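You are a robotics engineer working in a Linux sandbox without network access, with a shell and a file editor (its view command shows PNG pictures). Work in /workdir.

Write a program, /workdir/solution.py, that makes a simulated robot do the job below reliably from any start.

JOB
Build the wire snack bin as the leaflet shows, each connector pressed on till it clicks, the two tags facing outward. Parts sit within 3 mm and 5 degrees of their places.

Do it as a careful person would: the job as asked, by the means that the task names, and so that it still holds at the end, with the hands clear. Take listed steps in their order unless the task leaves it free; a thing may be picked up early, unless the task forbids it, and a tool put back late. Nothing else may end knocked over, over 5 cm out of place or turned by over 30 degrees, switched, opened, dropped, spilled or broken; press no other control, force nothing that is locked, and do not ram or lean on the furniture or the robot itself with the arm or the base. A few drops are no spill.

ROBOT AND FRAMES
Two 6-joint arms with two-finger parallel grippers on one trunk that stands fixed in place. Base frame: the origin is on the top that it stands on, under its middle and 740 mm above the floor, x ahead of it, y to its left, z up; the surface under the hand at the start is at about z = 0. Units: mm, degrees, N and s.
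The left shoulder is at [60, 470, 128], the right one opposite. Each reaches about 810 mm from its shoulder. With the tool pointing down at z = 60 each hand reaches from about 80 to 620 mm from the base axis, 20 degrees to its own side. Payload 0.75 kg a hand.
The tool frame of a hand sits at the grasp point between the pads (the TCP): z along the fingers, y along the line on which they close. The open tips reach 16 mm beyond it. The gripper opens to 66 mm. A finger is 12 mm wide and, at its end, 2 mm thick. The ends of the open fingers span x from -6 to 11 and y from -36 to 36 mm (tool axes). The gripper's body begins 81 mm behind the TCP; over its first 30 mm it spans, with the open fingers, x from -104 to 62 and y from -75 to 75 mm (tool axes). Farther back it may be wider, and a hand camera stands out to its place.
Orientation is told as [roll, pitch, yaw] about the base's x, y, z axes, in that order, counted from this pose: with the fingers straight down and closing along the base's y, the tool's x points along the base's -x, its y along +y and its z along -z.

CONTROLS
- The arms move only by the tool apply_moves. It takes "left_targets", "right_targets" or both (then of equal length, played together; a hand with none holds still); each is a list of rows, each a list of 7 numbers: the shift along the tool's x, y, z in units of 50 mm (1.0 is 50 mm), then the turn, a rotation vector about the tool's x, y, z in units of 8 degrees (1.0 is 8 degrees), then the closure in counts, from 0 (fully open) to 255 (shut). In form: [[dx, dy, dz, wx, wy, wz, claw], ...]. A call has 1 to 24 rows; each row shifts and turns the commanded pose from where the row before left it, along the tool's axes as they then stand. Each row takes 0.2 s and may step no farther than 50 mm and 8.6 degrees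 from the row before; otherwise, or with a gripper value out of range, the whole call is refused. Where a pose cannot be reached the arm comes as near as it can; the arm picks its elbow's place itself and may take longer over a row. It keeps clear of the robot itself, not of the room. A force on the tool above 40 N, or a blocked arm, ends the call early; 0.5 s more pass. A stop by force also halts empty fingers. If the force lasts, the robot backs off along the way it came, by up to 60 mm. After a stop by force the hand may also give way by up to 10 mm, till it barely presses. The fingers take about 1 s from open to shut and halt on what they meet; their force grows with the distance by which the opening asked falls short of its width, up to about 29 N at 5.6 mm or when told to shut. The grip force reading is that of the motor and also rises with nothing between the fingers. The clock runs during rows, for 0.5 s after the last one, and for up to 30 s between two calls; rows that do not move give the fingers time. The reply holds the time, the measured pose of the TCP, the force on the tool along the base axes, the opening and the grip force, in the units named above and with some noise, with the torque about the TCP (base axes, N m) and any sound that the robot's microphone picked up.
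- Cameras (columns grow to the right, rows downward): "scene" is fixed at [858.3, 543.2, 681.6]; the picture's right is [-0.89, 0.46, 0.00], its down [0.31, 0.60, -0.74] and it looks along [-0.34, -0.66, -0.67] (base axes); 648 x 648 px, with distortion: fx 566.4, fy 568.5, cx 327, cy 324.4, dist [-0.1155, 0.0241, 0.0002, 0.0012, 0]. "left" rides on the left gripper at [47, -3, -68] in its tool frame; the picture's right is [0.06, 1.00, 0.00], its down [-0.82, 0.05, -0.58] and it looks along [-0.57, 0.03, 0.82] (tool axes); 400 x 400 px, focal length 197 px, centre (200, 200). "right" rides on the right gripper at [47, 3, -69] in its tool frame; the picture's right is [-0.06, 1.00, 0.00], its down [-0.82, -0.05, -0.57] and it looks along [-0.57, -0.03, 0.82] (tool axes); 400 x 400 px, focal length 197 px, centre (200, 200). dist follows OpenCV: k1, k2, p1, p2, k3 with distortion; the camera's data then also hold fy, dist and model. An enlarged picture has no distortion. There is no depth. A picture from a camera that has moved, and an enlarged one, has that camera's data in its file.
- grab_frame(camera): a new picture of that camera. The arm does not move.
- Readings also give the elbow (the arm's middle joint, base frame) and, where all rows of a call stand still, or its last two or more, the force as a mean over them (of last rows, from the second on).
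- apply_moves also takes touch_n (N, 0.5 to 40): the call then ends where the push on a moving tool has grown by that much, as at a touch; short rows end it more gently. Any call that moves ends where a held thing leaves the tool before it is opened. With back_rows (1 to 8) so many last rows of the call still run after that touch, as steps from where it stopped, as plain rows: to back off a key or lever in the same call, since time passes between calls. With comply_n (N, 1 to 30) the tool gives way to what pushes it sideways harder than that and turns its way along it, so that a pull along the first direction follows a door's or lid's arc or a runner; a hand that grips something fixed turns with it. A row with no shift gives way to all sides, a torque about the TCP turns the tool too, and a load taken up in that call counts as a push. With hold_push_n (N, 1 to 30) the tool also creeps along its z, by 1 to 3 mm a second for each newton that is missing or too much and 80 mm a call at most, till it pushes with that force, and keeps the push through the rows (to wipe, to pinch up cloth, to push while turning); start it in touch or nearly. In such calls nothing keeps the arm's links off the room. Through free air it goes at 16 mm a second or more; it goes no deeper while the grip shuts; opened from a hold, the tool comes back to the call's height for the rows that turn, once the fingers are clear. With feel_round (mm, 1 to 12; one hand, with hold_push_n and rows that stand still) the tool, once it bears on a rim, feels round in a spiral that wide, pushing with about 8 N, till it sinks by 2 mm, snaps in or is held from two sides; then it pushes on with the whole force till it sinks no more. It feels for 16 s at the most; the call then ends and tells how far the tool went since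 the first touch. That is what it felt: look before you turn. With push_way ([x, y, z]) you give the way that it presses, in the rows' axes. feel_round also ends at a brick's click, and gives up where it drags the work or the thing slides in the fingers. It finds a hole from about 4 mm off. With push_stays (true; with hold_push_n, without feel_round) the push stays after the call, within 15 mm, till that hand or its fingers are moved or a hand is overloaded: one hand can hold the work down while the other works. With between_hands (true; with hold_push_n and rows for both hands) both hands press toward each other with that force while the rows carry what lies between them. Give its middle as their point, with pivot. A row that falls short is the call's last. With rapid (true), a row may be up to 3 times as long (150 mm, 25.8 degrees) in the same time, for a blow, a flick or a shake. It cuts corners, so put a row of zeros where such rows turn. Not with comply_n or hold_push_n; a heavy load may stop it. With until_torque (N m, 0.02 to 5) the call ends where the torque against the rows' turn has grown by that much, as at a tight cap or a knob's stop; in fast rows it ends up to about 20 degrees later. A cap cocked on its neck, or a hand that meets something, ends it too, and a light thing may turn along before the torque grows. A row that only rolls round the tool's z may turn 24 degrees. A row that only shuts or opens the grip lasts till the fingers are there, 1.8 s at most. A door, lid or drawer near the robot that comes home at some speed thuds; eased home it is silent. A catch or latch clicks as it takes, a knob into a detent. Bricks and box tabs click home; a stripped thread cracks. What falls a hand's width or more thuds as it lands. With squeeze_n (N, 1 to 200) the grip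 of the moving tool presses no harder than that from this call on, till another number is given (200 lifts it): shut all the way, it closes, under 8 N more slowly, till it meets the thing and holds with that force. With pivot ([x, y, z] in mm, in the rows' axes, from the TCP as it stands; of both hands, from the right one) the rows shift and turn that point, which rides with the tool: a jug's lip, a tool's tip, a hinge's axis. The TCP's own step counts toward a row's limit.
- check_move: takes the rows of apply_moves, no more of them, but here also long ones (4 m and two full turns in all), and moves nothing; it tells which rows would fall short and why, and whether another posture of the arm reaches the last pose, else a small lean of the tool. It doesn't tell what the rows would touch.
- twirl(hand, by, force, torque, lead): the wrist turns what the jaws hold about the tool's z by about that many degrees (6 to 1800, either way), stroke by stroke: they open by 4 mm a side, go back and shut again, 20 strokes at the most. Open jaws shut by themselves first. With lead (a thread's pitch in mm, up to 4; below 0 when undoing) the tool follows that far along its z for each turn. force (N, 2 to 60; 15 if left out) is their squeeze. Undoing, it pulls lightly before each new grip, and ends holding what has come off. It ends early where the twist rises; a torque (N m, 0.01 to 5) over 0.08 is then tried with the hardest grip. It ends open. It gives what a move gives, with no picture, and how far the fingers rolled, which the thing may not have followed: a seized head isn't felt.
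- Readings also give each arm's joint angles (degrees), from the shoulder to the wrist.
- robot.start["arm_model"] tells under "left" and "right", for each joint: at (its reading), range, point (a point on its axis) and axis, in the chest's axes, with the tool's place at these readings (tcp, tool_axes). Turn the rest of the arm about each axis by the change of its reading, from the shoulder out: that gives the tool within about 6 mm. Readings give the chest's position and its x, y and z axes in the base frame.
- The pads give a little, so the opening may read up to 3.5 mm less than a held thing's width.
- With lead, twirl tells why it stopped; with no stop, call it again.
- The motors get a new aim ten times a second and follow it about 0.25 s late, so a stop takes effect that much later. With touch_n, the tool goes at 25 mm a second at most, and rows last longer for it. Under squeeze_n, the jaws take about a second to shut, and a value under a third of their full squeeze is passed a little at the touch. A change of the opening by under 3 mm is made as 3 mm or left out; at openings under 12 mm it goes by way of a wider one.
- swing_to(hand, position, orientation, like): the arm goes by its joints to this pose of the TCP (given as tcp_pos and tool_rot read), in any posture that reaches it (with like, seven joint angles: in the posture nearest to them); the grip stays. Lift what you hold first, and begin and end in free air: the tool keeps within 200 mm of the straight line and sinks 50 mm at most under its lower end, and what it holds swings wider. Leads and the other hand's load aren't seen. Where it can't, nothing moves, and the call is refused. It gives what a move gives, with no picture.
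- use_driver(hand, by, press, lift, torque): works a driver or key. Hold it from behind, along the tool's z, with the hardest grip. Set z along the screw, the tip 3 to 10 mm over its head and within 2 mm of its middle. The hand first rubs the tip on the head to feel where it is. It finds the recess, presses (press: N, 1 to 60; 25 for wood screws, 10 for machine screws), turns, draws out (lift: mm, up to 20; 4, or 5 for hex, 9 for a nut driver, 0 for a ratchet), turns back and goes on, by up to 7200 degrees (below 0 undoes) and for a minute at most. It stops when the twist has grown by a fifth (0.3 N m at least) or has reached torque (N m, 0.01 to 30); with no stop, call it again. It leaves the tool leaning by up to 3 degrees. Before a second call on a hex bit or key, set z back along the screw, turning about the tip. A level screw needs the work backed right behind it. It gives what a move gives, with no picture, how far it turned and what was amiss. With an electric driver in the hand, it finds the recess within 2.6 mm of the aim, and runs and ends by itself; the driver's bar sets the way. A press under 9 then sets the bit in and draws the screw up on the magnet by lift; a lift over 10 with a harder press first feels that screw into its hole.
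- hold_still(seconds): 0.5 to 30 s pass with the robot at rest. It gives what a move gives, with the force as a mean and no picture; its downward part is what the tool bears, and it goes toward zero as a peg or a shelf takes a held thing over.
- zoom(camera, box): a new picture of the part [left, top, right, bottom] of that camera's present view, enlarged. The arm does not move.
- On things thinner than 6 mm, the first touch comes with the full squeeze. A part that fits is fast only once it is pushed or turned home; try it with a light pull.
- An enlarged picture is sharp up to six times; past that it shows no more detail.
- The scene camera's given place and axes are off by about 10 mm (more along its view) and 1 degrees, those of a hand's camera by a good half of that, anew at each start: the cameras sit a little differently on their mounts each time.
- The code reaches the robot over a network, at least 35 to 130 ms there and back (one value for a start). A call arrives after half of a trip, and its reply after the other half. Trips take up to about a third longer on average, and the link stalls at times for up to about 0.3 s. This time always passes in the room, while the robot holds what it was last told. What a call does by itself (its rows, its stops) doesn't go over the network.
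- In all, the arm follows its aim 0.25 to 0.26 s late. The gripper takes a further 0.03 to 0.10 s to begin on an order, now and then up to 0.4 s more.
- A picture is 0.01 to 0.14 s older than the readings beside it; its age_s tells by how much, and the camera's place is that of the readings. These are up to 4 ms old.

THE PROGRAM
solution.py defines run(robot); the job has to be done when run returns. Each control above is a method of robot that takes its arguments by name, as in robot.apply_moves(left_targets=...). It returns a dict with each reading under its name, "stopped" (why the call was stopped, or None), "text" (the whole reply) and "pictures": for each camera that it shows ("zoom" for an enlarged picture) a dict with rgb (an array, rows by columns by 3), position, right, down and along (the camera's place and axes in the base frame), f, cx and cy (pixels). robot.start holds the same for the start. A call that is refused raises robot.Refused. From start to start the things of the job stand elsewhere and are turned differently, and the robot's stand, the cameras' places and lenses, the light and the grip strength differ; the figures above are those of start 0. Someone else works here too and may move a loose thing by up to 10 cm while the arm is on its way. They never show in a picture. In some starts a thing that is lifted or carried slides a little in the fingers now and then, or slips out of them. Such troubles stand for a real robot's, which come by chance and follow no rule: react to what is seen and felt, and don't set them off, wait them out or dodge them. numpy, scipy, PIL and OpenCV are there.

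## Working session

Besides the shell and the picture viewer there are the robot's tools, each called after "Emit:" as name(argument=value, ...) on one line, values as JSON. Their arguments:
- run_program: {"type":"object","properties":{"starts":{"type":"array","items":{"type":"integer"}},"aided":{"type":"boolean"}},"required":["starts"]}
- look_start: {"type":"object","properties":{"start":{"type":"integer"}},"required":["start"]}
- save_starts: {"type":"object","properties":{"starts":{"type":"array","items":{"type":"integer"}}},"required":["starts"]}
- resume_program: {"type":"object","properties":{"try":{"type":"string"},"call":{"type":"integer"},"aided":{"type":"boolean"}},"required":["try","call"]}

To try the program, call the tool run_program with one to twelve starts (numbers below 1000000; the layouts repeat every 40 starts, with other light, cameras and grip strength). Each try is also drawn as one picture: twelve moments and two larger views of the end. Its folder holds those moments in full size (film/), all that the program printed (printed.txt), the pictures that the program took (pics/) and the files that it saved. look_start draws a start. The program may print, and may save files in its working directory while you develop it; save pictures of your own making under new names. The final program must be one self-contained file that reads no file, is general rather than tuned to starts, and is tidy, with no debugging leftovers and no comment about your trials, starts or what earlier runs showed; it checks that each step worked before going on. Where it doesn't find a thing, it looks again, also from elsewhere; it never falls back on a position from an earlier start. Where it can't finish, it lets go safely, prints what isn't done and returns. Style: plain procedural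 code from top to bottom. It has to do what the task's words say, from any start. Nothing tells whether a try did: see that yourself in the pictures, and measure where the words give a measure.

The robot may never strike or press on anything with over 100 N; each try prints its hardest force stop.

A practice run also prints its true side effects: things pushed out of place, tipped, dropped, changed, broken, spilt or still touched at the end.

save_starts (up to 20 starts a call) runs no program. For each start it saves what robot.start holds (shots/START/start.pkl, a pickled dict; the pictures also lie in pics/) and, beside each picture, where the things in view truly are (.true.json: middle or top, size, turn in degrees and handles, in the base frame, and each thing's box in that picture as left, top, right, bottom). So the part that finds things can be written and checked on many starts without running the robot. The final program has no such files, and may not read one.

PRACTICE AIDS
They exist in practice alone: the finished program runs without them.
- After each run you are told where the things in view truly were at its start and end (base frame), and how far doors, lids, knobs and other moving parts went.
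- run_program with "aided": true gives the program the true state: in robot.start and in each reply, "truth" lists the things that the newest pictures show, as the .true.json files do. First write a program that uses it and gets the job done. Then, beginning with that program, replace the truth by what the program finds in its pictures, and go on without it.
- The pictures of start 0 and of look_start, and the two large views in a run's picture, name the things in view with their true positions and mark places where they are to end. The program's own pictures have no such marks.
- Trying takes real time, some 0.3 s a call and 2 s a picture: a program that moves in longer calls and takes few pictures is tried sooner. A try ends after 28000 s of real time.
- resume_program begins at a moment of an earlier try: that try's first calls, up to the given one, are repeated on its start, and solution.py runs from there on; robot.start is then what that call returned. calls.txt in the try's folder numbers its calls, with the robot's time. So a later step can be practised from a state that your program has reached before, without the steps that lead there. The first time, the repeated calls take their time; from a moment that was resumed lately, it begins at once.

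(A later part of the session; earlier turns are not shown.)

```bash
cd /workdir && ls && wc -l src/*.py exp/*.py tmp/*.py && cat src/a_geom.py src/b_parts.py
```

```text
exp
pics
runs
shots
solution.py
src
start0
tmp
   212 src/a_geom.py
   147 src/b_parts.py
   177 src/c_arm.py
   314 src/d_see.py
    93 src/e_path.py
   159 src/f_find.py
   121 src/g_survey.py
   194 src/h_plan.py
   143 exp/a_geom_old.py
    54 exp/devlog.py
    35 exp/e1.py
    14 exp/e10.py
    36 exp/e2.py
    45 exp/e3.py
    44 exp/e4.py
    24 exp/e5.py
    32 exp/e6.py
    33 exp/e7.py
    43 exp/e8.py
    20 exp/e9.py
    74 exp/mini.py
    42 exp/mini2.py
    18 tmp/g0.py
     7 tmp/g1.py
    29 tmp/g2.py
    35 tmp/k0.py
    21 tmp/k1.py
    15 tmp/k2.py
    14 tmp/k3.py
    16 tmp/k4.py
    24 tmp/layouts.py
    15 tmp/leaf.py
    33 tmp/lib.py
    30 tmp/m0.py
    13 tmp/mont.py
    19 tmp/ortho.py
    29 tmp/p0.py
    19 tmp/plot.py
    37 tmp/s0.py
    21 tmp/s1.py
    13 tmp/s2.py
    18 tmp/sheet.py
    14 tmp/t1.py
    18 tmp/t2.py
     8 tmp/t3.py
    93 tmp/v0.py
  2615 total
"""Builds the wire snack bin: seven grids into the floor, six connectors on top, two tags on the front.

Lengths are in mm, angles in degrees, poses are 4 x 4 matrices in the base frame.
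"""
import itertools
import math
from types import SimpleNamespace

import cv2
import numpy as np
from scipy.optimize import least_squares
from scipy.sparse import coo_matrix
from scipy.sparse.csgraph import dijkstra
from scipy.spatial.distance import cdist
from scipy.spatial.transform import Rotation

# ------------------------------------------------------------------ poses

EX, EY, EZ = np.eye(3)
ORIGIN = np.zeros(3)
TOOL_DOWN = np.diag([-1.0, 1.0, -1.0])
TO_RADIANS = np.array([1, 1, 1, math.pi / 180, math.pi / 180, math.pi / 180])


def length(v):
    return np.linalg.norm(v, axis=-1)


def unit(v):
    v = np.asarray(v, float)
    return v / np.maximum(length(v), 1e-9)[..., None]


def about(axis, degrees):
    """Rotation about axis 0, 1 or 2; several angles give several matrices."""
    angle = np.radians(degrees)
    R = np.zeros(np.shape(angle) + (3, 3))
    i, j = (axis + 1) % 3, (axis + 2) % 3
    R[..., axis, axis] = 1
    R[..., i, i] = R[..., j, j] = np.cos(angle)
    R[..., j, i] = np.sin(angle)
    R[..., i, j] = -R[..., j, i]
    return R


def turn(vector):
    """Rotation matrix of a rotation vector in radians."""
    return cv2.Rodrigues(np.array(vector, float))[0]


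def turn_vector(R):
    return Rotation.from_matrix(R).as_rotvec()


def pose(R=np.eye(3), p=ORIGIN):
    T = np.zeros(np.broadcast_shapes(np.shape(R)[:-2], np.shape(p)[:-1]) + (4, 4))
    T[..., :3, :3], T[..., :3, 3], T[..., 3, 3] = R, p, 1
    return T


def shift(x=0.0, y=0.0, z=0.0):
    return pose(p=(x, y, z))


def spin(axis, degrees):
    return pose(about(axis, degrees))


def inverse(T):
    R = np.swapaxes(T[..., :3, :3], -1, -2)
    return pose(R, -(R @ T[..., :3, 3:])[..., 0])


def carry(T, points):
    """Points moved by a pose, or by each of several poses."""
    moved = np.asarray(points, float) @ np.swapaxes(T[..., :3, :3], -1, -2)
    return moved + (T[..., None, :3, 3] if np.ndim(points) > 1 else T[..., :3, 3])


def nudge(step):
    """Pose of a step: shift in mm, then rotation vector in radians."""
    return pose(turn(step[3:]), step[:3])


def step_of(T):
    return np.concatenate([T[..., :3, 3], turn_vector(T[..., :3, :3])], axis=-1)


def apart(A, B):
    """Distance and angle between two poses."""
    step = step_of(inverse(A) @ B)
    return length(step[..., :3]), np.degrees(length(step[..., 3:]))


def blend(A, B, share):
    step = turn_vector(A[:3, :3].T @ B[:3, :3])
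    return pose(A[:3, :3] @ turn(step * share), A[:3, 3] + share * (B[:3, 3] - A[:3, 3]))


def bearing(v):
    return np.degrees(np.arctan2(v[..., 1], v[..., 0]))


def tool_pose(p, heading, tilt):
    """Fingers at p, pointing down and by `tilt` toward `heading`."""
    return pose(about(2, heading) @ about(1, -np.asarray(tilt)) @ TOOL_DOWN, p)


def every(*values):
    """All combinations of the given values, one array for each."""
    return [axis.ravel() for axis in np.meshgrid(*values, indexing="ij")]


# ------------------------------------------------------------------ the arms' build

SIDES = ("left", "right")
SIGN = {"left": -1.0, "right": 1.0}
SHOULDER = {"left": np.array([60.0, 470.0, 128.2]), "right": np.array([60.0, -470.0, 128.2])}
UPPER_ARM = np.array([60.0, 0.0, 300.0])
FOREARM, HAND = 300.0, 199.7
JOINT_LOW = np.array([-120.0, -70.0, 30.0, -130.0, 14.0, -168.0])
JOINT_HIGH = np.array([120.0, 65.0, 150.0, 130.0, 120.0, 168.0])


def chain(side, q):
    """Tool pose, and a point and the axis of each joint, at the joint angles q."""
    s = SIGN[side]
    waist = about(2, s * q[..., 0])
    elbow = SHOULDER[side] + waist @ about(1, q[..., 1]) @ UPPER_ARM
    forearm = waist @ about(1, q[..., 1] + q[..., 2])
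    wrist = elbow + FOREARM * forearm[..., 2]
    rolled = forearm @ about(2, s * q[..., 3])
    R = rolled @ about(1, q[..., 4]) @ about(2, s * q[..., 5])
    shoulder = np.broadcast_to(SHOULDER[side], elbow.shape)
    points = np.stack([shoulder, shoulder, elbow, wrist, wrist, wrist], axis=-2)
    axes = np.stack([s * waist[..., 2], waist[..., 1], waist[..., 1], s * forearm[..., 2], rolled[..., 1],
                     s * R[..., 2]], axis=-2)
    return pose(R, wrist + HAND * R[..., 2]), points, axes


def forward(side, q):
    return chain(side, q)[0]


def jacobian(side, q):
    """Motion of the TCP (base axes; mm, radians) for a radian of each joint."""
    T, points, axes = chain(side, q)
    return np.vstack([np.cross(axes, T[:3, 3] - points).T, axes.T])


def joints_for(side, T, like=None):
    """Joint angles for a tool pose, elbow up; NaN where it is too far."""
    s = SIGN[side]
    w = T[..., :3, 3] - HAND * T[..., :3, 2] - SHOULDER[side]
    upper = length(UPPER_ARM)
    cosine = (length(w) ** 2 - upper ** 2 - FOREARM ** 2) / (2 * upper * FOREARM)
    bend, kink = np.arccos(np.where(np.abs(cosine) > 1, np.nan, cosine)), math.atan2(UPPER_ARM[0], UPPER_ARM[2])
    lean = np.arctan2(length(w[..., :2]), w[..., 2]) - np.arctan2(FOREARM * np.sin(bend), upper + FOREARM * cosine)
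    waist, shoulder, elbow = bearing(w), np.degrees(lean - kink), np.degrees(bend + kink)
    M = np.swapaxes(about(2, waist) @ about(1, shoulder + elbow), -1, -2) @ T[..., :3, :3]
    pitch = np.degrees(np.arccos(np.clip(M[..., 2, 2], -1, 1)))
    q = np.stack([s * waist, shoulder, elbow, s * bearing(M[..., 2]), pitch,
                  s * bearing(M[..., 2, :] * [-1, 1, 1])], axis=-1)
    if like is not None:
        q[..., 3::2] += 360 * np.round((like[3::2] - q[..., 3::2]) / 360)
    return q


def posture_cost(q):
    """Infinite beyond the joints' working range; high near its ends and with the arm stretched out."""
    room_left = np.minimum(q - JOINT_LOW, JOINT_HIGH - q)
    cost = (np.maximum(1 - room_left / [20, 20, 30, 40, 25, 25], 0) ** 2) @ [1, 1, 4, 1, 2, 1]
    return np.where((room_left > 0).all(axis=-1), cost + np.abs(q[..., 5]) / 400, np.inf)


def finger_balls():
    """One finger as balls (x, y, z, radius), y counted from its pad."""
    balls = []
    for z in (14.5, 11, 7, 2, -4, -11, -19, -28, -39, -52, -67):
        back = 16 - z
        inner, outer = 0.096 * back, np.interp(back, (0, 46, 71), (2, 21, 26))
        radius = max((outer - inner) / 2, 1.4)
        low, high = -min(6 + 0.38 * back, 34) + radius, min(6 + 0.31 * back, 29) - radius
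        count = math.ceil((high - low) / max(4.5, 1.3 * radius)) + 1
        balls += [(x, inner + radius, z, radius) for x in np.linspace(low, high, count)]
    return np.array(balls)


FINGER = finger_balls()
PALM = np.array([(x, y, -94, 15.5) for x in (-23, -3, 17) for y in np.linspace(-63, 63, 7)]
                + [(-10, 0, -125, 35), (-10, 0, -160, 35), (-95, 0, -122, 33), (-55, 0, -110, 20),
                   (50, 0, -88, 16), (36, 0, -100, 14)])


def hand_balls(opening):
    finger = FINGER + [0, opening / 2, 0, 0]
    return np.vstack([finger, finger * [1, -1, 1, 1], PALM])


def moved_balls(T, balls):
    centres = carry(T, balls[..., :3])
    return np.concatenate([centres, np.broadcast_to(balls[..., 3:], centres.shape[:-1] + (1,))], axis=-1)


def arm_balls(side, q, hand):
    """The whole arm as balls: first those of `hand` (tool frame), then forearm and upper arm."""
    T, points, _ = chain(side, q)
    shoulder, elbow, wrist = points[..., 1:2, :], points[..., 2:3, :], points[..., 3:4, :]
    shares = np.linspace(0, 1, 7, endpoint=False)[:, None]
    links = np.concatenate([wrist + shares * (elbow - wrist), elbow + shares * (shoulder - elbow)], axis=-2)
    radii = np.broadcast_to(np.linspace(40, 54, 14)[:, None], links.shape[:-1] + (1,))
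    return np.concatenate([moved_balls(T, hand), np.concatenate([links, radii], axis=-1)], axis=-2)

# ------------------------------------------------------------------ the things on the table
# A shape has solids (to keep clear of), wires (dark lines: two ends and a radius), marks (points on
# wires and edges that pictures are matched to) and balls (its bulk while it is carried).

AT, ALONG, FACE_A, FACE_B, RADIUS, OUTLINE = slice(0, 3), slice(3, 6), slice(6, 9), slice(9, 12), 12, 13
BOARD_TOP = 9.0
FEET = [(x, y) for x in (-125.0, 0.0, 125.0) for y in (-62.5, 62.5)]


def solid(centre, half, is_round=False, opaque=True, R=np.eye(3)):
    return SimpleNamespace(pose=pose(R, centre), half=np.array(half, float), is_round=is_round, opaque=opaque)


def moved_wires(T, wires):
    return np.hstack([carry(T, wires[:, :3]), carry(T, wires[:, 3:6]), wires[:, 6:]])


def moved_marks(T, marks):
    turned = (marks[:, 3:12].reshape(-1, 3) @ T[:3, :3].T).reshape(-1, 9)
    return np.hstack([carry(T, marks[:, AT]), turned, marks[:, 12:]])


def wire_marks(wires):
    shares = [(cell + part) / 5 for cell in range(5) for part in (0.33, 0.67)]
    return [[*(w[:3] + share * (w[3:6] - w[:3])), *unit(w[3:6] - w[:3]), *[0] * 6, w[6], 0]
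            for w in wires for share in shares]


def box_marks(box, spacing, outline=False):
    marks = []
    for axis, a, b in itertools.product(range(3), (-1, 1), (-1, 1)):
        along, first, second = np.roll(np.eye(3), -axis, axis=0)
        count = math.ceil(2 * box.half[axis] / spacing)
        for share in (np.arange(count) + 0.5) * 2 / count - 1:
            point = box.pose[:3, 3] + box.half * (share * along + a * first + b * second)
            marks.append([*point, *along, *(a * first), *(b * second), 0, outline])
    return marks


def connector_marks():
    marks = []
    for angle in np.arange(0, 360, 7.5):
        out, around, _ = about(2, angle).T
        marks.append([*(17.7 * out + 9.7 * EZ), *around, *EZ, *out, 0, 0])
        if 20 < angle % 90 < 70:
            marks.append([*(18 * out - 10 * EZ), *around, *-EZ, *out, 0, 0])
        marks += [[*(18 * out + z * EZ), *EZ, *about(2, angle - 3.75)[:, 0], *about(2, angle + 3.75)[:, 0], 0, 1]
                  for z in (-7, -3.5, 0, 3.5, 7)]
        if angle % 90 == 0:
            marks += [[*(17.85 * out + y * around + z * EZ), *EZ, *out, *out, 0, 0]
                      for y in (-2.3, 2.3) for z in (-4, -2, 0, 2, 3.5)]
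            marks += [[*(18 * out + y * around + 5 * EZ), *around, *out, *out, 0, 0] for y in (-0.8, 0.8)]
    return marks


def shape(solids, wires=np.zeros((0, 7)), marks=(), balls=(), alike=(np.eye(4),)):
    """`alike` lists the turns that leave the shape as it is."""
    return SimpleNamespace(solids=solids, wires=wires, marks=np.array(wire_marks(wires) + list(marks), float),
                           balls=np.array(balls, float), alike=np.array(alike))


def make_shapes():
    lines = np.linspace(-56, 56, 6)
    grid = np.array([[*ends, 2 if abs(at) > 50 else 1] for at in lines
                     for ends in ((at, 0, -56, at, 0, 56), (-56, 0, at, 56, 0, at))], float)
    fine = np.linspace(-56, 56, 21)
    grid_balls = [(x, 0, z, 2) for i, x in enumerate(fine) for k, z in enumerate(fine)
                  if i % 20 == 0 or k % 20 == 0 or i % 4 == k % 4 == 0]
    floor = np.vstack([moved_wires(pose(about(0, 90), (x, 0, 2)), grid) for x in (-62.5, 62.5)])
    leaning = pose(about(1, -30.5), (0, 0, 1))
    panels = np.array([(0, y, low, 0, y, low + 130, 0.4) for y in np.linspace(-202, 202, 5) for low in (7, 137)]
                      + [(0, y, z, 0, y + 202, z, 0.4) for y in (-202, 0) for z in (7, 137, 267)], float)
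    board = solid((0, 0, BOARD_TOP / 2), (128, 88.5, BOARD_TOP / 2))
    fins = [solid((-98, y, 27.5), (2, 26.5, 18.5)) for y in (-45, 45)]
    rack = solid((0, 0, BOARD_TOP / 2), (139.5, 75, BOARD_TOP / 2))
    tag = [solid((0, 0, 15.5), (22, 5.5, 5.5)), solid((0, -4, -5.5), (22, 1.5, 15.5)), solid((0, 4, 2), (22, 1.5, 8))]
    tag_balls = [(x, y, z, 1.5) for x in np.linspace(-20.5, 20.5, 7)
                 for y, low in ((-4, -19.5), (4, -4.5)) for z in np.linspace(low, 19.5, 6)]
    rim = [(*about(2, angle)[:2, 0] * 15, z, 3) for angle in range(0, 360, 20) for z in (-7, 0, 7)]
    return {
        "grid": shape([solid(ORIGIN, (58, 2, 58), opaque=False)], grid, balls=grid_balls,
                      alike=[spin(1, a) @ spin(2, b) for a in (0, 90, 180, 270) for b in (0, 180)]),
        "floor": shape([solid((0, 0, 2), (121, 58, 2), opaque=False)]
                       + [solid((x, y, 10), (18, 18, 10), is_round=True) for x, y in FEET], floor,
                       balls=[(x, y, 19, 18) for x in np.linspace(-125, 125, 11) for y in (-62.5, -21, 21, 62.5)]),
        "connector": shape([solid(ORIGIN, (18, 18, 10), is_round=True)], marks=connector_marks(),
                           balls=rim + [(0, 0, 0, 10)], alike=spin(2, (0, 90, 180, 270))),
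        "tag": shape(tag, marks=[mark for box in tag for mark in box_marks(box, 4, True)], balls=tag_balls),
        "rack": shape([rack] + [solid((0, y, 19), (135, 7, 10)) for y in (-56, 56)], marks=box_marks(rack, 25, True)),
        "board": shape([board] + fins, marks=box_marks(board, 16, True) + [mark for fin in fins for mark in box_marks(fin, 9)
                                                             if mark[2] > BOARD_TOP + 1]),
        "leaflet": shape([solid(carry(leaning, (-25, 0, 148)), (25, 211, 150), R=leaning[:3, :3]),
                          solid((-135, 0, 55), (60, 211, 55))], moved_wires(leaning, panels)),
    }


SHAPES = make_shapes()
LETTERING = solid((0, -5.5, -5.5), (18, 0.2, 4))
RACK_SLOTS = [pose(about(2, 90), (37.0 * place, 0, 67)) for place in range(-3, 4)]

# The places of the parts in the floor's frame, in the leaflet's order; the front is toward -y.
GRID_SEATS = ([shift(x, 62.5, 63) for x in (-62.5, 62.5)] + [pose(about(2, 90), (x, 0, 63)) for x in (0, -125, 125)]
              + [shift(x, -62.5, 63) for x in (-62.5, 62.5)])
CONNECTOR_SEATS = [shift(x, y, 116) for x, y in FEET]
TAG_SEATS = {"sweet": shift(-62.5, -62.5, 111), "salty": shift(62.5, -62.5, 111)}


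def new_thing(kind, T, word=None, base=None):
    """`base` is the thing that it is fitted to and moves with, `word` is what a tag says."""
    return SimpleNamespace(kind=kind, shape=SHAPES[kind], pose=T, word=word, base=base, seat=None)


def move_thing(room, thing, T):
    change = T @ inverse(thing.pose)
    for part in room.things:
        if part.base is thing:
            part.pose = change @ part.pose
    thing.pose = T


def others(room, *things):
    return [thing for thing in room.things if all(thing is not left_out for left_out in things)]


def solids_of(things, opaque_only=False):
    """The robot's post and the things' solids as arrays: poses, half sizes, roundness."""
    listed = [(thing.pose @ s.pose, s.half, s.is_round) for thing in things for s in thing.shape.solids
              if s.opaque or not opaque_only]
    return [np.array(column) for column in zip((shift(z=900), (30, 30, 900), True), *listed)]


def gaps(solids, balls, plenty=60.0, table=True):
    """The gap between each ball and the nearest solid or the table."""
    flat = balls.reshape(-1, 4)
    gap = np.minimum(flat[:, 2] - flat[:, 3], plenty) if table else np.full(len(flat), float(plenty))
    reach = cdist(solids[0][:, :3, 3], flat[:, :3]) - flat[:, 3]
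    for T, half, is_round, away in zip(*solids, reach):
        near = np.flatnonzero(away < np.linalg.norm(half) + gap)
        if len(near):
            local = np.abs((flat[near, :3] - T[:3, 3]) @ T[:3, :3])
            if is_round:
                local[:, 0], local[:, 1] = length(local[:, :2]), 0
            beyond = local - half
            distance = length(np.maximum(beyond, 0)) + np.minimum(beyond.max(axis=1), 0)
            gap[near] = np.minimum(gap[near], distance - flat[near, 3])
    return gap.reshape(balls.shape[:-1])
```

```bash
cd /workdir && cat src/c_arm.py src/d_see.py
```

```text
# ------------------------------------------------------------------ moving the arms
# arm.q holds the true joint angles (reading plus calibrated offset), arm.aim the angles commanded.

STIFFNESS = np.radians([130.0, 250.0, 230.0, 70.0, 70.0, 70.0])  # N m for a degree
FULL_OPENING = 66.0


class Setback(Exception):
    """A step did not work; the text says what was amiss."""


def read_pose(reply, side):
    turned = Rotation.from_euler("xyz", reply[side + "_tool_rot"], degrees=True)
    return pose(turned.as_matrix() @ TOOL_DOWN, reply[side + "_tcp_pos"])


def camera_pose(picture):
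    u, _, vt = np.linalg.svd(np.array([picture["right"], picture["down"], picture["along"]], float).T)
    return pose(u @ vt, picture["position"])


def new_arm(start, side):
    tool = read_pose(start, side)
    mount = inverse(tool) @ camera_pose(start["pictures"][side])
    read = joints_for(side, tool, np.delete(start[side + "_joint angles"], 2))
    return SimpleNamespace(side=side, offset=np.zeros(6), q=read, tool=tool, aim=read, slack=np.zeros(6),
                           told_mount=mount, mount=mount, opening=FULL_OPENING, width=FULL_OPENING,
                           force=np.zeros(3), held=None, grip=None)


def take_in(room, reply):
    """Notes a reply's readings; what a hand holds goes with it."""
    for side, arm in room.arms.items():
        like = np.delete(reply[side + "_joint angles"], 2)
        read = joints_for(side, read_pose(reply, side), like)
        if not np.abs(read - like).max() < 3:
            read = like
        arm.q = read + arm.offset
        arm.tool = forward(side, arm.q)
        arm.width = reply[side + "_gripper_width"]
        arm.force = np.array(reply.get(side + "_mean force", reply[side + "_ft_force"]))
        if arm.held is not None:
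            arm.held.pose = arm.tool @ arm.grip
    room.clicks += any(sound in reply["text"].lower() for sound in ("snap", "click"))


def give(side, q):
    """How far each joint sags under the arm's weight, and how far friction lets it lag, in degrees."""
    sag = 0.0028 * np.linalg.norm((chain(side, q)[1][3] - SHOULDER[side])[:2])
    return np.array([0, sag, 0.45, 0, 0, 0]), np.array([0.15, 0.25 + 0.5 * sag, 0.27, 0.1, 0.15, 0.12])


def aim_for(arm, q, slack):
    sag, lag = give(arm.side, q)
    return q - arm.offset - sag + slack * lag


def strain(arm):
    """The part of the command that neither sag nor friction accounts for."""
    return arm.aim - aim_for(arm, arm.q, arm.slack)


def resync(room, arm):
    """Makes the robot's commanded pose and ours the same again, where the arm now stands."""
    arm.aim, arm.slack = aim_for(arm, arm.q, 0), np.zeros(6)
    T = forward(arm.side, arm.aim)
    angles = Rotation.from_matrix(T[:3, :3] @ TOOL_DOWN).as_euler("xyz", degrees=True)
    try:
        take_in(room, room.robot.swing_to(hand=arm.side, position=T[:3, 3].tolist(), orientation=angles.tolist(),
                                          like=np.insert(arm.aim, 2, 0).tolist()))
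    except room.robot.Refused:
        arm.aim = arm.q - arm.offset


def play(room, arm, aims, rest=1):
    """Sends the command through a list of joint angles, then lets `rest` rows pass."""
    claw = float(round(255 * (1 - arm.opening / FULL_OPENING)))
    rows, before, start = [], arm.q, arm.aim
    for aim in aims:
        line = forward(arm.side, np.linspace(arm.aim, aim, 13))
        far, wide = apart(line[:-1], line[1:])
        count = math.ceil(max(12 * far.max() / 40, 12 * wide.max() / 8, np.abs(aim - arm.aim).max() / 9, 0.5))
        line = forward(arm.side, np.linspace(arm.aim, aim, count + 1))
        steps = step_of(inverse(line[:-1]) @ line[1:]) / TO_RADIANS / [50, 50, 50, 8, 8, 8]
        rows += [step + [claw] for step in steps.tolist()]
        arm.aim = aim
    rows += [[0.0] * 6 + [claw]] * rest
    for first in range(0, len(rows), 24):
        reply = room.robot.apply_moves(**{arm.side + "_targets": rows[first:first + 24]})
        take_in(room, reply)
        if reply["stopped"]:
            resync(room, arm)
            raise Setback(f"the {arm.side} arm was stopped: {reply['stopped']}")
    taken_up = (arm.aim - start) - (arm.q - before)
    arm.slack = np.clip(arm.slack + taken_up / give(arm.side, arm.q)[1], -1, 1)


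def follow(room, arm, path, keep=1.0, rest=1):
    """Leads the arm through true joint angles, making up for sag and friction.
    With keep = 1 the error that is left over from the last move is made up for as well."""
    extra, slack, last, aims = keep * strain(arm), arm.slack, arm.q, []
    for q in path:
        way = q - last
        slack = slack + (np.sign(way) - slack) * np.minimum(np.abs(way) / 0.08, np.where(np.abs(way) > 1, 1, 0.75))
        aims.append(aim_for(arm, q, slack) + extra)
        last = q
    before = arm.q
    play(room, arm, aims, rest)
    arm.slack = np.where(np.abs(arm.q - before) > 0.5, slack, arm.slack)


def line_to(arm, T):
    """Joint angles along the straight line from the tool's pose to T."""
    far, wide = apart(arm.tool, T)
    count = math.ceil(max(far / 20, wide / 6, 0.5))
    path = [joints_for(arm.side, blend(arm.tool, T, (i + 1) / count), arm.q) for i in range(count)]
    if np.isnan(path).any():
        raise Setback(f"the {arm.side} arm cannot reach that far")
    return path


def glide(room, arm, T, rest=1):
    path = line_to(arm, T)
    follow(room, arm, path, keep=1.0 if len(path) < 3 else 0.0, rest=rest)


def miss(arm, T, point):
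    """From where the tool-frame `point` is to where it would be with the tool at T."""
    return carry(T, point) - carry(arm.tool, point)


def settle(room, arm, T, way, point=(0, 0, 0), across=0.6, along=2.0, tries=7):
    """Corrects the pose till the tool-frame `point` is within `across` mm of the line through its goal."""
    for _ in range(tries):
        off = miss(arm, T, point)
        if np.linalg.norm(np.cross(off, way)) < across and abs(off @ way) < along and apart(arm.tool, T)[1] < 0.6:
            return
        glide(room, arm, T)


def stretch(arm, since):
    """How far (base axes, mm) the command has run ahead of the tool since the strain was `since`."""
    return jacobian(arm.side, arm.q)[:3] @ np.radians(strain(arm) - since)


def ease_to(room, arm, T, way, point=(0, 0, 0), step=3.0, near=0.7, limit=9.0):
    """Goes to T along `way` in short, corrected steps, till it is there or held up; gives the mm still to go."""
    free = strain(arm)
    for _ in range(int(miss(arm, T, point) @ way / step) + 9):
        left = miss(arm, T, point) @ way
        if left < near or np.linalg.norm(stretch(arm, free)) > limit:
            break
        glide(room, arm, shift(*(-way * max(left - step, 0))) @ T)
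    return miss(arm, T, point) @ way


def relax(room, arm):
    """Takes the push off whatever the tool bears on."""
    play(room, arm, [aim_for(arm, arm.q, 0)])
    arm.slack = np.zeros(6)


def push(room, arm, T, force):
    """One step toward pushing with `force` (base axes, N), the tool turned as in T."""
    J = jacobian(arm.side, arm.q)
    lacking = force + arm.force
    lacking *= min(1.0, 5.0 / max(np.linalg.norm(lacking), 1e-6))
    twist = np.concatenate([np.zeros(3), turn_vector(T[:3, :3] @ arm.tool[:3, :3].T)])
    change = J[:3].T @ lacking / 1000 / STIFFNESS + 0.7 * np.degrees(np.linalg.solve(J, twist))
    play(room, arm, [arm.aim + change], rest=2)


def set_fingers(room, arm, opening):
    rows = 2 + math.ceil(abs(opening - arm.width) / 13)
    arm.opening = opening
    play(room, arm, [], rest=rows)

# ------------------------------------------------------------------ pictures

WORK_MIDDLE, WORK_HALF = np.array([480.0, 30.0, 0.0]), np.array([260.0, 540.0])  # the table within reach
TURNS = 12  # directions in which lines are looked for
RESTING = (15, 15, 0.6, 0.2, 0.2, 8)  # doubt (mm, degrees) about the pose of a thing that stands on the table
LOOSE = (15, 15, 15, 15, 15, 15)


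def eye_of(room, camera):
    return room.scene_pose if camera == "scene" else room.arms[camera].tool @ room.arms[camera].mount


def new_view(room, camera, picture):
    """A picture with its camera's true pose, and the robot as it stood in it."""
    rgb = cv2.GaussianBlur(picture["rgb"].astype(np.float32), (0, 0), 0.7)
    T = eye_of(room, camera)
    robot = np.vstack([arm_balls(side, arm.q, hand_balls(arm.width)) for side, arm in room.arms.items()])
    robot = robot[length(robot[:, :3] - T[:3, 3]) > robot[:, 3] + 8]
    view = SimpleNamespace(camera=camera, rgb=rgb, logs=np.log(rgb + 12), gray=np.log(rgb.mean(axis=2) + 12),
                           taken_at=T, pose=T, doubt=np.array([1, 1, 1, 0.1, 0.1, 0.1]), f=picture["f"],
                           centre=np.array([picture["cx"], picture["cy"]]) - 0.5, size=len(rgb), robot=robot, maps={})
    if camera not in room.white:
        room.white[camera] = table_colour(view)
    view.white = room.white[camera]
    return view


def look(room, camera, middle, half):
    """An enlarged picture of what lies within `half` mm of a point."""
    lens = room.lenses[camera]
    local = carry(inverse(eye_of(room, camera)), middle)
    slope = local[:2] / max(local[2], 1)
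    size, bend = len(lens["rgb"]), 1 + lens.get("dist", [0])[0] * min(slope @ slope, 1)
    reach = round(np.clip(lens["f"] * half * (1 + slope @ slope) / length(local), size / 12 + 0.5, size / 2 - 1))
    x, y = np.clip([lens["cx"], lens["cy"]] + lens["f"] * slope * bend, reach, size - reach).round().astype(int).tolist()
    reply = room.robot.zoom(camera=camera, box=[x - reach, y - reach, x + reach, y + reach])
    return new_view(room, camera, reply["pictures"]["zoom"])


def table_colour(view):
    """The colour in which this camera shows the white table."""
    pixels = np.stack(np.meshgrid(*[np.linspace(2, view.size - 3, 50)] * 2), axis=-1)
    on_table = (np.abs(spot_at(view, pixels, 0) - WORK_MIDDLE)[..., :2] < 0.8 * WORK_HALF).all(axis=-1)
    colours = sample(view.rgb, pixels)[on_table | (on_table.sum() < 50)]
    return np.median(colours[colours.min(axis=1) >= np.percentile(colours.min(axis=1), 55)], axis=0)


def project(view, points):
    """Pixels of base-frame points, and how many pixels a mm spans there."""
    local = carry(inverse(view.pose), points)
    scale = view.f / np.maximum(local[..., 2], 1.0)
    return view.centre + local[..., :2] * scale[..., None], scale


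def sample(image, pixels):
    return cv2.remap(image, pixels.astype(np.float32), None, cv2.INTER_LINEAR, borderMode=cv2.BORDER_REPLICATE)


def depths(solids, eye, rays, shrink=0.0):
    """How far along each ray from the eye each solid begins; infinite where the ray misses it."""
    poses, halves, is_round = solids
    halves = halves[:, None] - shrink
    start, ray = carry(inverse(poses), eye)[:, None], rays @ poses[:, :3, :3] + 1e-9
    near, far = (-np.sign(ray) * halves - start) / ray, (np.sign(ray) * halves - start) / ray
    start, ray = start[is_round, :, :2], ray[is_round, :, :2]
    a, b = (ray ** 2).sum(-1), (ray * start).sum(-1)
    root = np.sqrt(np.maximum(b * b - a * ((start ** 2).sum(-1) - halves[is_round, :, 0] ** 2), 0))
    near[is_round, :, :2], far[is_round, :, :2] = ((-b - root) / a)[..., None], ((-b + root) / a)[..., None]
    near = np.maximum(np.maximum(near[..., 0], near[..., 1]), np.maximum(near[..., 2], 0))
    return np.where(near + 1e-3 < np.minimum(np.minimum(far[..., 0], far[..., 1]), far[..., 2]), near, np.inf)


def free_sight(eye, rays, solids, balls):
    """How far the eye sees along each ray before a solid or a ball is in the way."""
    to_ball = balls[:, :3] - eye
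    ahead = to_ball @ rays.T
    grazed = (ahead > 0) & ((to_ball ** 2).sum(-1)[:, None] - ahead ** 2 < (balls[:, 3:] + 1.5) ** 2)
    return np.minimum(depths(solids, eye, rays, 0.6).min(axis=0), np.where(grazed, ahead, np.inf).min(axis=0))


def in_sight(eye, points, solids, balls):
    return free_sight(eye, unit(points - eye), solids, balls) > length(points - eye) - 1.5


def rays_through(view, pixels):
    local = np.concatenate([(pixels - view.centre) / view.f, np.ones(pixels.shape[:-1] + (1,))], axis=-1)
    return unit(local) @ view.pose[:3, :3].T


def spot_at(view, pixels, height):
    """Where the rays through the pixels come down to that height."""
    rays = rays_through(view, pixels)
    return view.pose[:3, 3] + rays * ((height - view.pose[2, 3]) / np.minimum(rays[..., 2], -1e-3))[..., None]


def facing(eye, marks):
    """Which marks face the eye; marks of an outline count only where they are one."""
    toward = unit(eye[..., None, :] - marks[:, AT])
    a, b = (marks[:, FACE_A] * toward).sum(-1), (marks[:, FACE_B] * toward).sum(-1)
    flat = (marks[:, FACE_A] == marks[:, FACE_B]).all(axis=1)
    edge = np.where(marks[:, OUTLINE] > 0, a * b < 0, np.maximum(a, b) > np.where(flat, 0.3, 0.05))
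    return (edge | (marks[:, RADIUS] > 0)) & (np.abs((marks[:, ALONG] * toward).sum(-1)) < 0.95)


def visible(view, marks, solids):
    pixels, _ = project(view, marks[:, AT])
    eye = view.pose[:3, 3]
    shown = facing(eye, marks) & (pixels > 4).all(axis=1) & (pixels < view.size - 5).all(axis=1)
    shown &= (marks[:, AT] - eye) @ view.pose[:3, 2] > 25
    if shown.any():
        shown[shown] = in_sight(eye, marks[shown, AT], solids, view.robot)
    return shown


def unmistakable(view, marks, wires, reach):
    """Which marks have no other wire within the reach of the search."""
    wires = wires[(carry(inverse(view.pose), wires[:, :6].reshape(-1, 3))[:, 2] > 20).reshape(-1, 2).all(axis=1)]
    pixels, scale = project(view, marks[:, AT])
    along = unit(project(view, marks[:, AT] + marks[:, ALONG])[0] - pixels)
    (first, first_scale), (last, last_scale) = project(view, wires[:, :3]), project(view, wires[:, 3:6])
    way = unit(last - first)
    ahead = pixels @ way.T - (first * way).sum(1)
    aside = np.abs(pixels @ (way[:, ::-1] * [1, -1]).T - (first * way[:, ::-1] * [1, -1]).sum(1))
    gap = np.hypot(aside, ahead - np.clip(ahead, 0, length(last - first)))
    gap -= wires[:, 6] * (first_scale + last_scale) / 2 + 1
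    needed = np.where(np.abs(along @ way.T) > 0.8, ((marks[:, RADIUS] + 0.6 * reach) * scale)[:, None], 0.5)
    return (gap < needed).sum(axis=1) <= (marks[:, RADIUS] > 0)


def tint(view, word):
    """How much each pixel has the colour of that tag; above 0.5 it is the tag's."""
    if word not in view.maps:
        red, green, blue = np.moveaxis(view.rgb / view.white, 2, 0)
        if word == "sweet":
            strength = (red + blue - 2 * green) / (0.3 + 0.7 * red) / 0.4
        else:
            strength = 0.5 + ((green - blue) / (0.6 + 0.4 * green) - 0.25) / 0.16
        view.maps[word] = np.clip(strength, 0, 1).astype(np.float32)
    return view.maps[word]


def measure(view, marks, reach, word):
    """Looks across each mark for its wire or edge. Gives the pixels found, the directions across and which count."""
    pixels, scale = project(view, marks[:, AT])
    along = unit(project(view, marks[:, AT] + marks[:, ALONG])[0] - pixels)
    across = along[:, ::-1] * [1, -1]
    outward = project(view, marks[:, AT] + marks[:, FACE_A] + marks[:, FACE_B])[0] - pixels
    across *= np.where((across * outward).sum(1) < 0, -1, 1)[:, None]
    shares = np.linspace(-1, 1, 25)
    span = np.maximum(reach * scale, 1.5)[:, None]
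    gap = np.maximum(np.maximum(0.2 * scale, 0.8)[:, None], span / 12)

    def rise(image, offset):
        line = pixels[:, None] + across[:, None] * (span * shares + offset)[..., None]
        beside, step = (along * np.maximum(0.6 * scale, 1)[:, None])[:, None], (across * gap)[:, None]
        return sum(sample(image, line + k * beside + step) - sample(image, line + k * beside - step)
                   for k in (-1, 0, 1)) / 3

    if word:
        strength = np.maximum(-rise(tint(view, word), 0), 0) / 3
    else:
        half = np.maximum(marks[:, RADIUS] * scale, 1.0)[:, None]
        dark = np.sqrt(np.maximum(-rise(view.gray, -half), 0) * np.maximum(rise(view.gray, half), 0))
        strength = np.where(marks[:, RADIUS, None] > 0, dark, length(rise(view.logs, 0)) / 1.7)
    best = np.argmax(np.sqrt(strength) * np.exp(-0.4 * shares ** 2), axis=1)
    rows, peak = np.arange(len(best)), np.clip(best, 1, len(shares) - 2)
    for _ in range(3):
        peak = np.clip(peak + np.argmax([strength[rows, peak + k] for k in (-1, 0, 1)], axis=0) - 1, 1, len(shares) - 2)
    before, top, after = (strength[rows, peak + k] for k in (-1, 0, 1))
    fraction = np.clip(0.5 * (before - after) / np.minimum(before - 2 * top + after, -1e-9), -1, 1)
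    found = pixels + across * span * (shares[peak] + fraction / 12)[:, None]
    return found, across, (top > 0.045) & (top >= before) & (top >= after)


def marks_of(room, thing, apart_from=()):
    """The marks of a thing and of the grids fitted to it, in its own frame."""
    parts = [part for part in others(room, *apart_from) if part.base is thing and part.kind == "grid"]
    return np.vstack([thing.shape.marks] + [moved_marks(inverse(thing.pose) @ part.pose, part.shape.marks)
                                            for part in parts])


def observe(room, views, things, marks, reach):
    """What each view shows of each thing's marks."""
    scene = others(room, *things) + list(things)
    solids = solids_of(scene, opaque_only=True)
    wires = np.vstack([moved_wires(thing.pose, thing.shape.wires) for thing in scene])
    sightings = []
    for (v, view), (t, thing) in itertools.product(enumerate(views), enumerate(things)):
        placed = moved_marks(thing.pose, marks[t])
        shown = visible(view, placed, solids)
        if shown.any():
            shown[shown] = unmistakable(view, placed[shown], wires, reach)
        if shown.any():
            found, across, counts = measure(view, placed[shown], reach, thing.word)
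            sightings.append(SimpleNamespace(view=v, thing=t, points=marks[t][shown, AT], found=found,
                                             across=across, counts=counts))
    return sightings


def fit(room, views, things, doubts, reaches=(4, 2, 1), anchor=None):
    """Moves the things, and the cameras as far as their poses are in doubt, till the marks lie on what the
    views show. The camera `anchor` stays. Gives for each thing how many marks show and which share fits."""
    marks = [marks_of(room, thing, things) for thing in things]
    doubts = list(doubts) + [view.doubt * (0.2 if view.camera == anchor else 1) for view in views]
    stiffness = ((np.array(doubts) * TO_RADIANS) ** -2).ravel()
    first_poses = [thing.pose for thing in things]
    steps = np.zeros((len(doubts), 6))
    for view in views:
        view.pose = view.taken_at
    for reach in reaches:
        sightings = observe(room, views, things, marks, reach)
        for _ in range(4):
            H, b = np.diag(stiffness), -stiffness * steps.ravel()
            for seen in sightings:
                view, M = views[seen.view], inverse(views[seen.view].pose) @ things[seen.thing].pose
                local = carry(M, seen.points)
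                scale = view.f / local[:, 2]
                error = ((seen.found - view.centre - local[:, :2] * scale[:, None]) * seen.across).sum(1)
                pull = np.c_[seen.across, -(seen.across * local[:, :2]).sum(1) / local[:, 2]] * scale[:, None]
                own = pull @ M[:3, :3]
                J = np.c_[own, np.cross(seen.points, own), -pull, -np.cross(local, pull)]
                weight = seen.counts / (1 + (error / np.maximum(0.45 * reach * scale, 0.6)) ** 2) ** 2
                weight /= np.maximum(0.4, 0.3 * scale) ** 2
                at = np.r_[6 * seen.thing + np.arange(6), 6 * (len(things) + seen.view) + np.arange(6)]
                H[np.ix_(at, at)] += J.T @ (J * weight[:, None])
                b[at] += J.T @ (weight * error)
                seen.fits = seen.counts & (np.abs(error) < np.maximum(0.55 * scale, 0.7))
            steps += np.linalg.solve(H, b).reshape(-1, 6)
            for t, thing in sorted(enumerate(things), key=lambda pair: pair[1].base is not None):
                move_thing(room, thing, first_poses[t] @ nudge(steps[t]))
            for view, step in zip(views, steps[len(things):]):
                view.pose = view.taken_at @ nudge(step)
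    fits = [np.concatenate([[]] + [seen.fits for seen in sightings if seen.thing == t]) for t in range(len(things))]
    return [(len(each), each.sum() / max(len(each), 1)) for each in fits]


# ------------------------------------------------------------------ searching a picture


def line_maps(view, wires, scale):
    """For each direction, how strongly a dark wire (or else an edge) runs through or near each pixel."""
    key = (wires, round(2 * math.log2(scale)))
    if key not in view.maps:
        blur = max((1.2 if wires else 0.7) * scale, 0.6)
        image = cv2.GaussianBlur(view.gray if wires else view.logs, (0, 0), blur)
        orders = ((2, 0), (1, 1), (0, 2)) if wires else ((1, 0), (0, 1))
        slopes = [cv2.Sobel(image, cv2.CV_32F, *order) for order in orders]
        power = []
        for angle in np.arange(TURNS) * math.pi / TURNS:
            x, y = -math.sin(angle), math.cos(angle)
            if wires:
                power.append((x * x * slopes[0] + 2 * x * y * slopes[1] + y * y * slopes[2]) * (blur ** 2 + 1) / 0.5)
            else:
                power.append(np.sqrt(cv2.transform((x * slopes[0] + y * slopes[1]) ** 2, np.ones((1, 3))))
                             * math.hypot(blur, 1) / 1.6)
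        maps = []
        for k in range(TURNS):
            lines = np.clip(power[k] - np.abs(power[k - TURNS // 2]), 0, 1)
            lines = cv2.GaussianBlur(lines, (0, 0), max(scale, 0.7))
            maps.append((lines - 0.7 * cv2.blur(lines, (int(20 * scale) | 1,) * 2)).astype(np.float16))
        view.maps[key] = np.array(maps)
    return view.maps[key]


def line_strength(view, maps, points, directions):
    pixels, _ = project(view, points)
    way = np.round(bearing(project(view, points + directions)[0] - pixels) * TURNS / 180).astype(int) % TURNS
    inside = ((pixels > 0) & (pixels < view.size - 1)).all(axis=-1)
    column, row = np.moveaxis(np.clip(np.round(pixels), 0, view.size - 1).astype(int), -1, 0)
    return maps[way, row, column].astype(np.float32) * inside


def best_pose(room, views, thing, poses):
    """The one among nearby poses at which the thing's marks meet the most lines."""
    solids, marks = solids_of(others(room, thing), opaque_only=True), thing.shape.marks
    total = np.zeros(len(poses))
    for view in views:
        eye = view.pose[:3, 3]
        shown = facing(carry(inverse(poses), eye), marks) & in_sight(eye, carry(thing.pose, marks[:, AT]), solids, view.robot)
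        maps = line_maps(view, thing.kind == "grid", project(view, thing.pose[:3, 3])[1])
        directions = marks[:, ALONG] @ np.swapaxes(poses[:, :3, :3], 1, 2)
        total += (line_strength(view, maps, carry(poses, marks[:, AT]), directions) * shown).sum(axis=1)
    return poses[np.argmax(total)]


def sweep(view, marks, stances, middle, half, step, count):
    """Slides the marks, in each of the given stances, over a part of the table; gives the best poses."""
    cells = np.ceil(np.array(half) / step).astype(int)
    pad = math.ceil(length(marks[:, AT]).max() / step) + 1
    x, y = (middle[i] + step * np.arange(-cells[i] - pad, cells[i] + pad + 1) for i in range(2))
    table = np.stack([*np.meshgrid(x, y, indexing="ij"), np.zeros((len(x), len(y)))], axis=-1)
    scale = project(view, np.array([middle[0], middle[1], 0]))[1]
    layers, scores = {}, []
    for stance in stances:
        placed = moved_marks(stance, marks)
        placed = placed[facing(view.pose[:3, 3] - [middle[0], middle[1], 0], placed)]
        heights = np.round(placed[:, 2] / step).astype(int)
        ways = np.round(placed[:, ALONG] * np.where(placed[:, ALONG] @ [1, 0.01, 3] < 0, -4, 4)[:, None]).astype(int)
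        total = np.zeros(2 * cells + 1, np.float32)
        for (i, k), height, way, radius in zip(np.round(placed[:, :2] / step).astype(int) + pad, heights, ways,
                                               placed[:, RADIUS]):
            key = (bool(radius > 0), height, *way)
            if key not in layers:
                layers[key] = line_strength(view, line_maps(view, key[0], scale), table + height * step * EZ, way / 4)
            total += layers[key][i:i + total.shape[0], k:k + total.shape[1]]
        scores.append(total / max(len(placed), 1))
    scores, found = np.array(scores), []
    spots = table[pad:-pad, pad:-pad]
    for _ in range(count):
        stance, i, k = np.unravel_index(np.argmax(scores), scores.shape)
        found.append(shift(*spots[i, k]) @ stances[stance])
        scores[:, length(spots - spots[i, k]) < 8 * step] = -1
    return found
```

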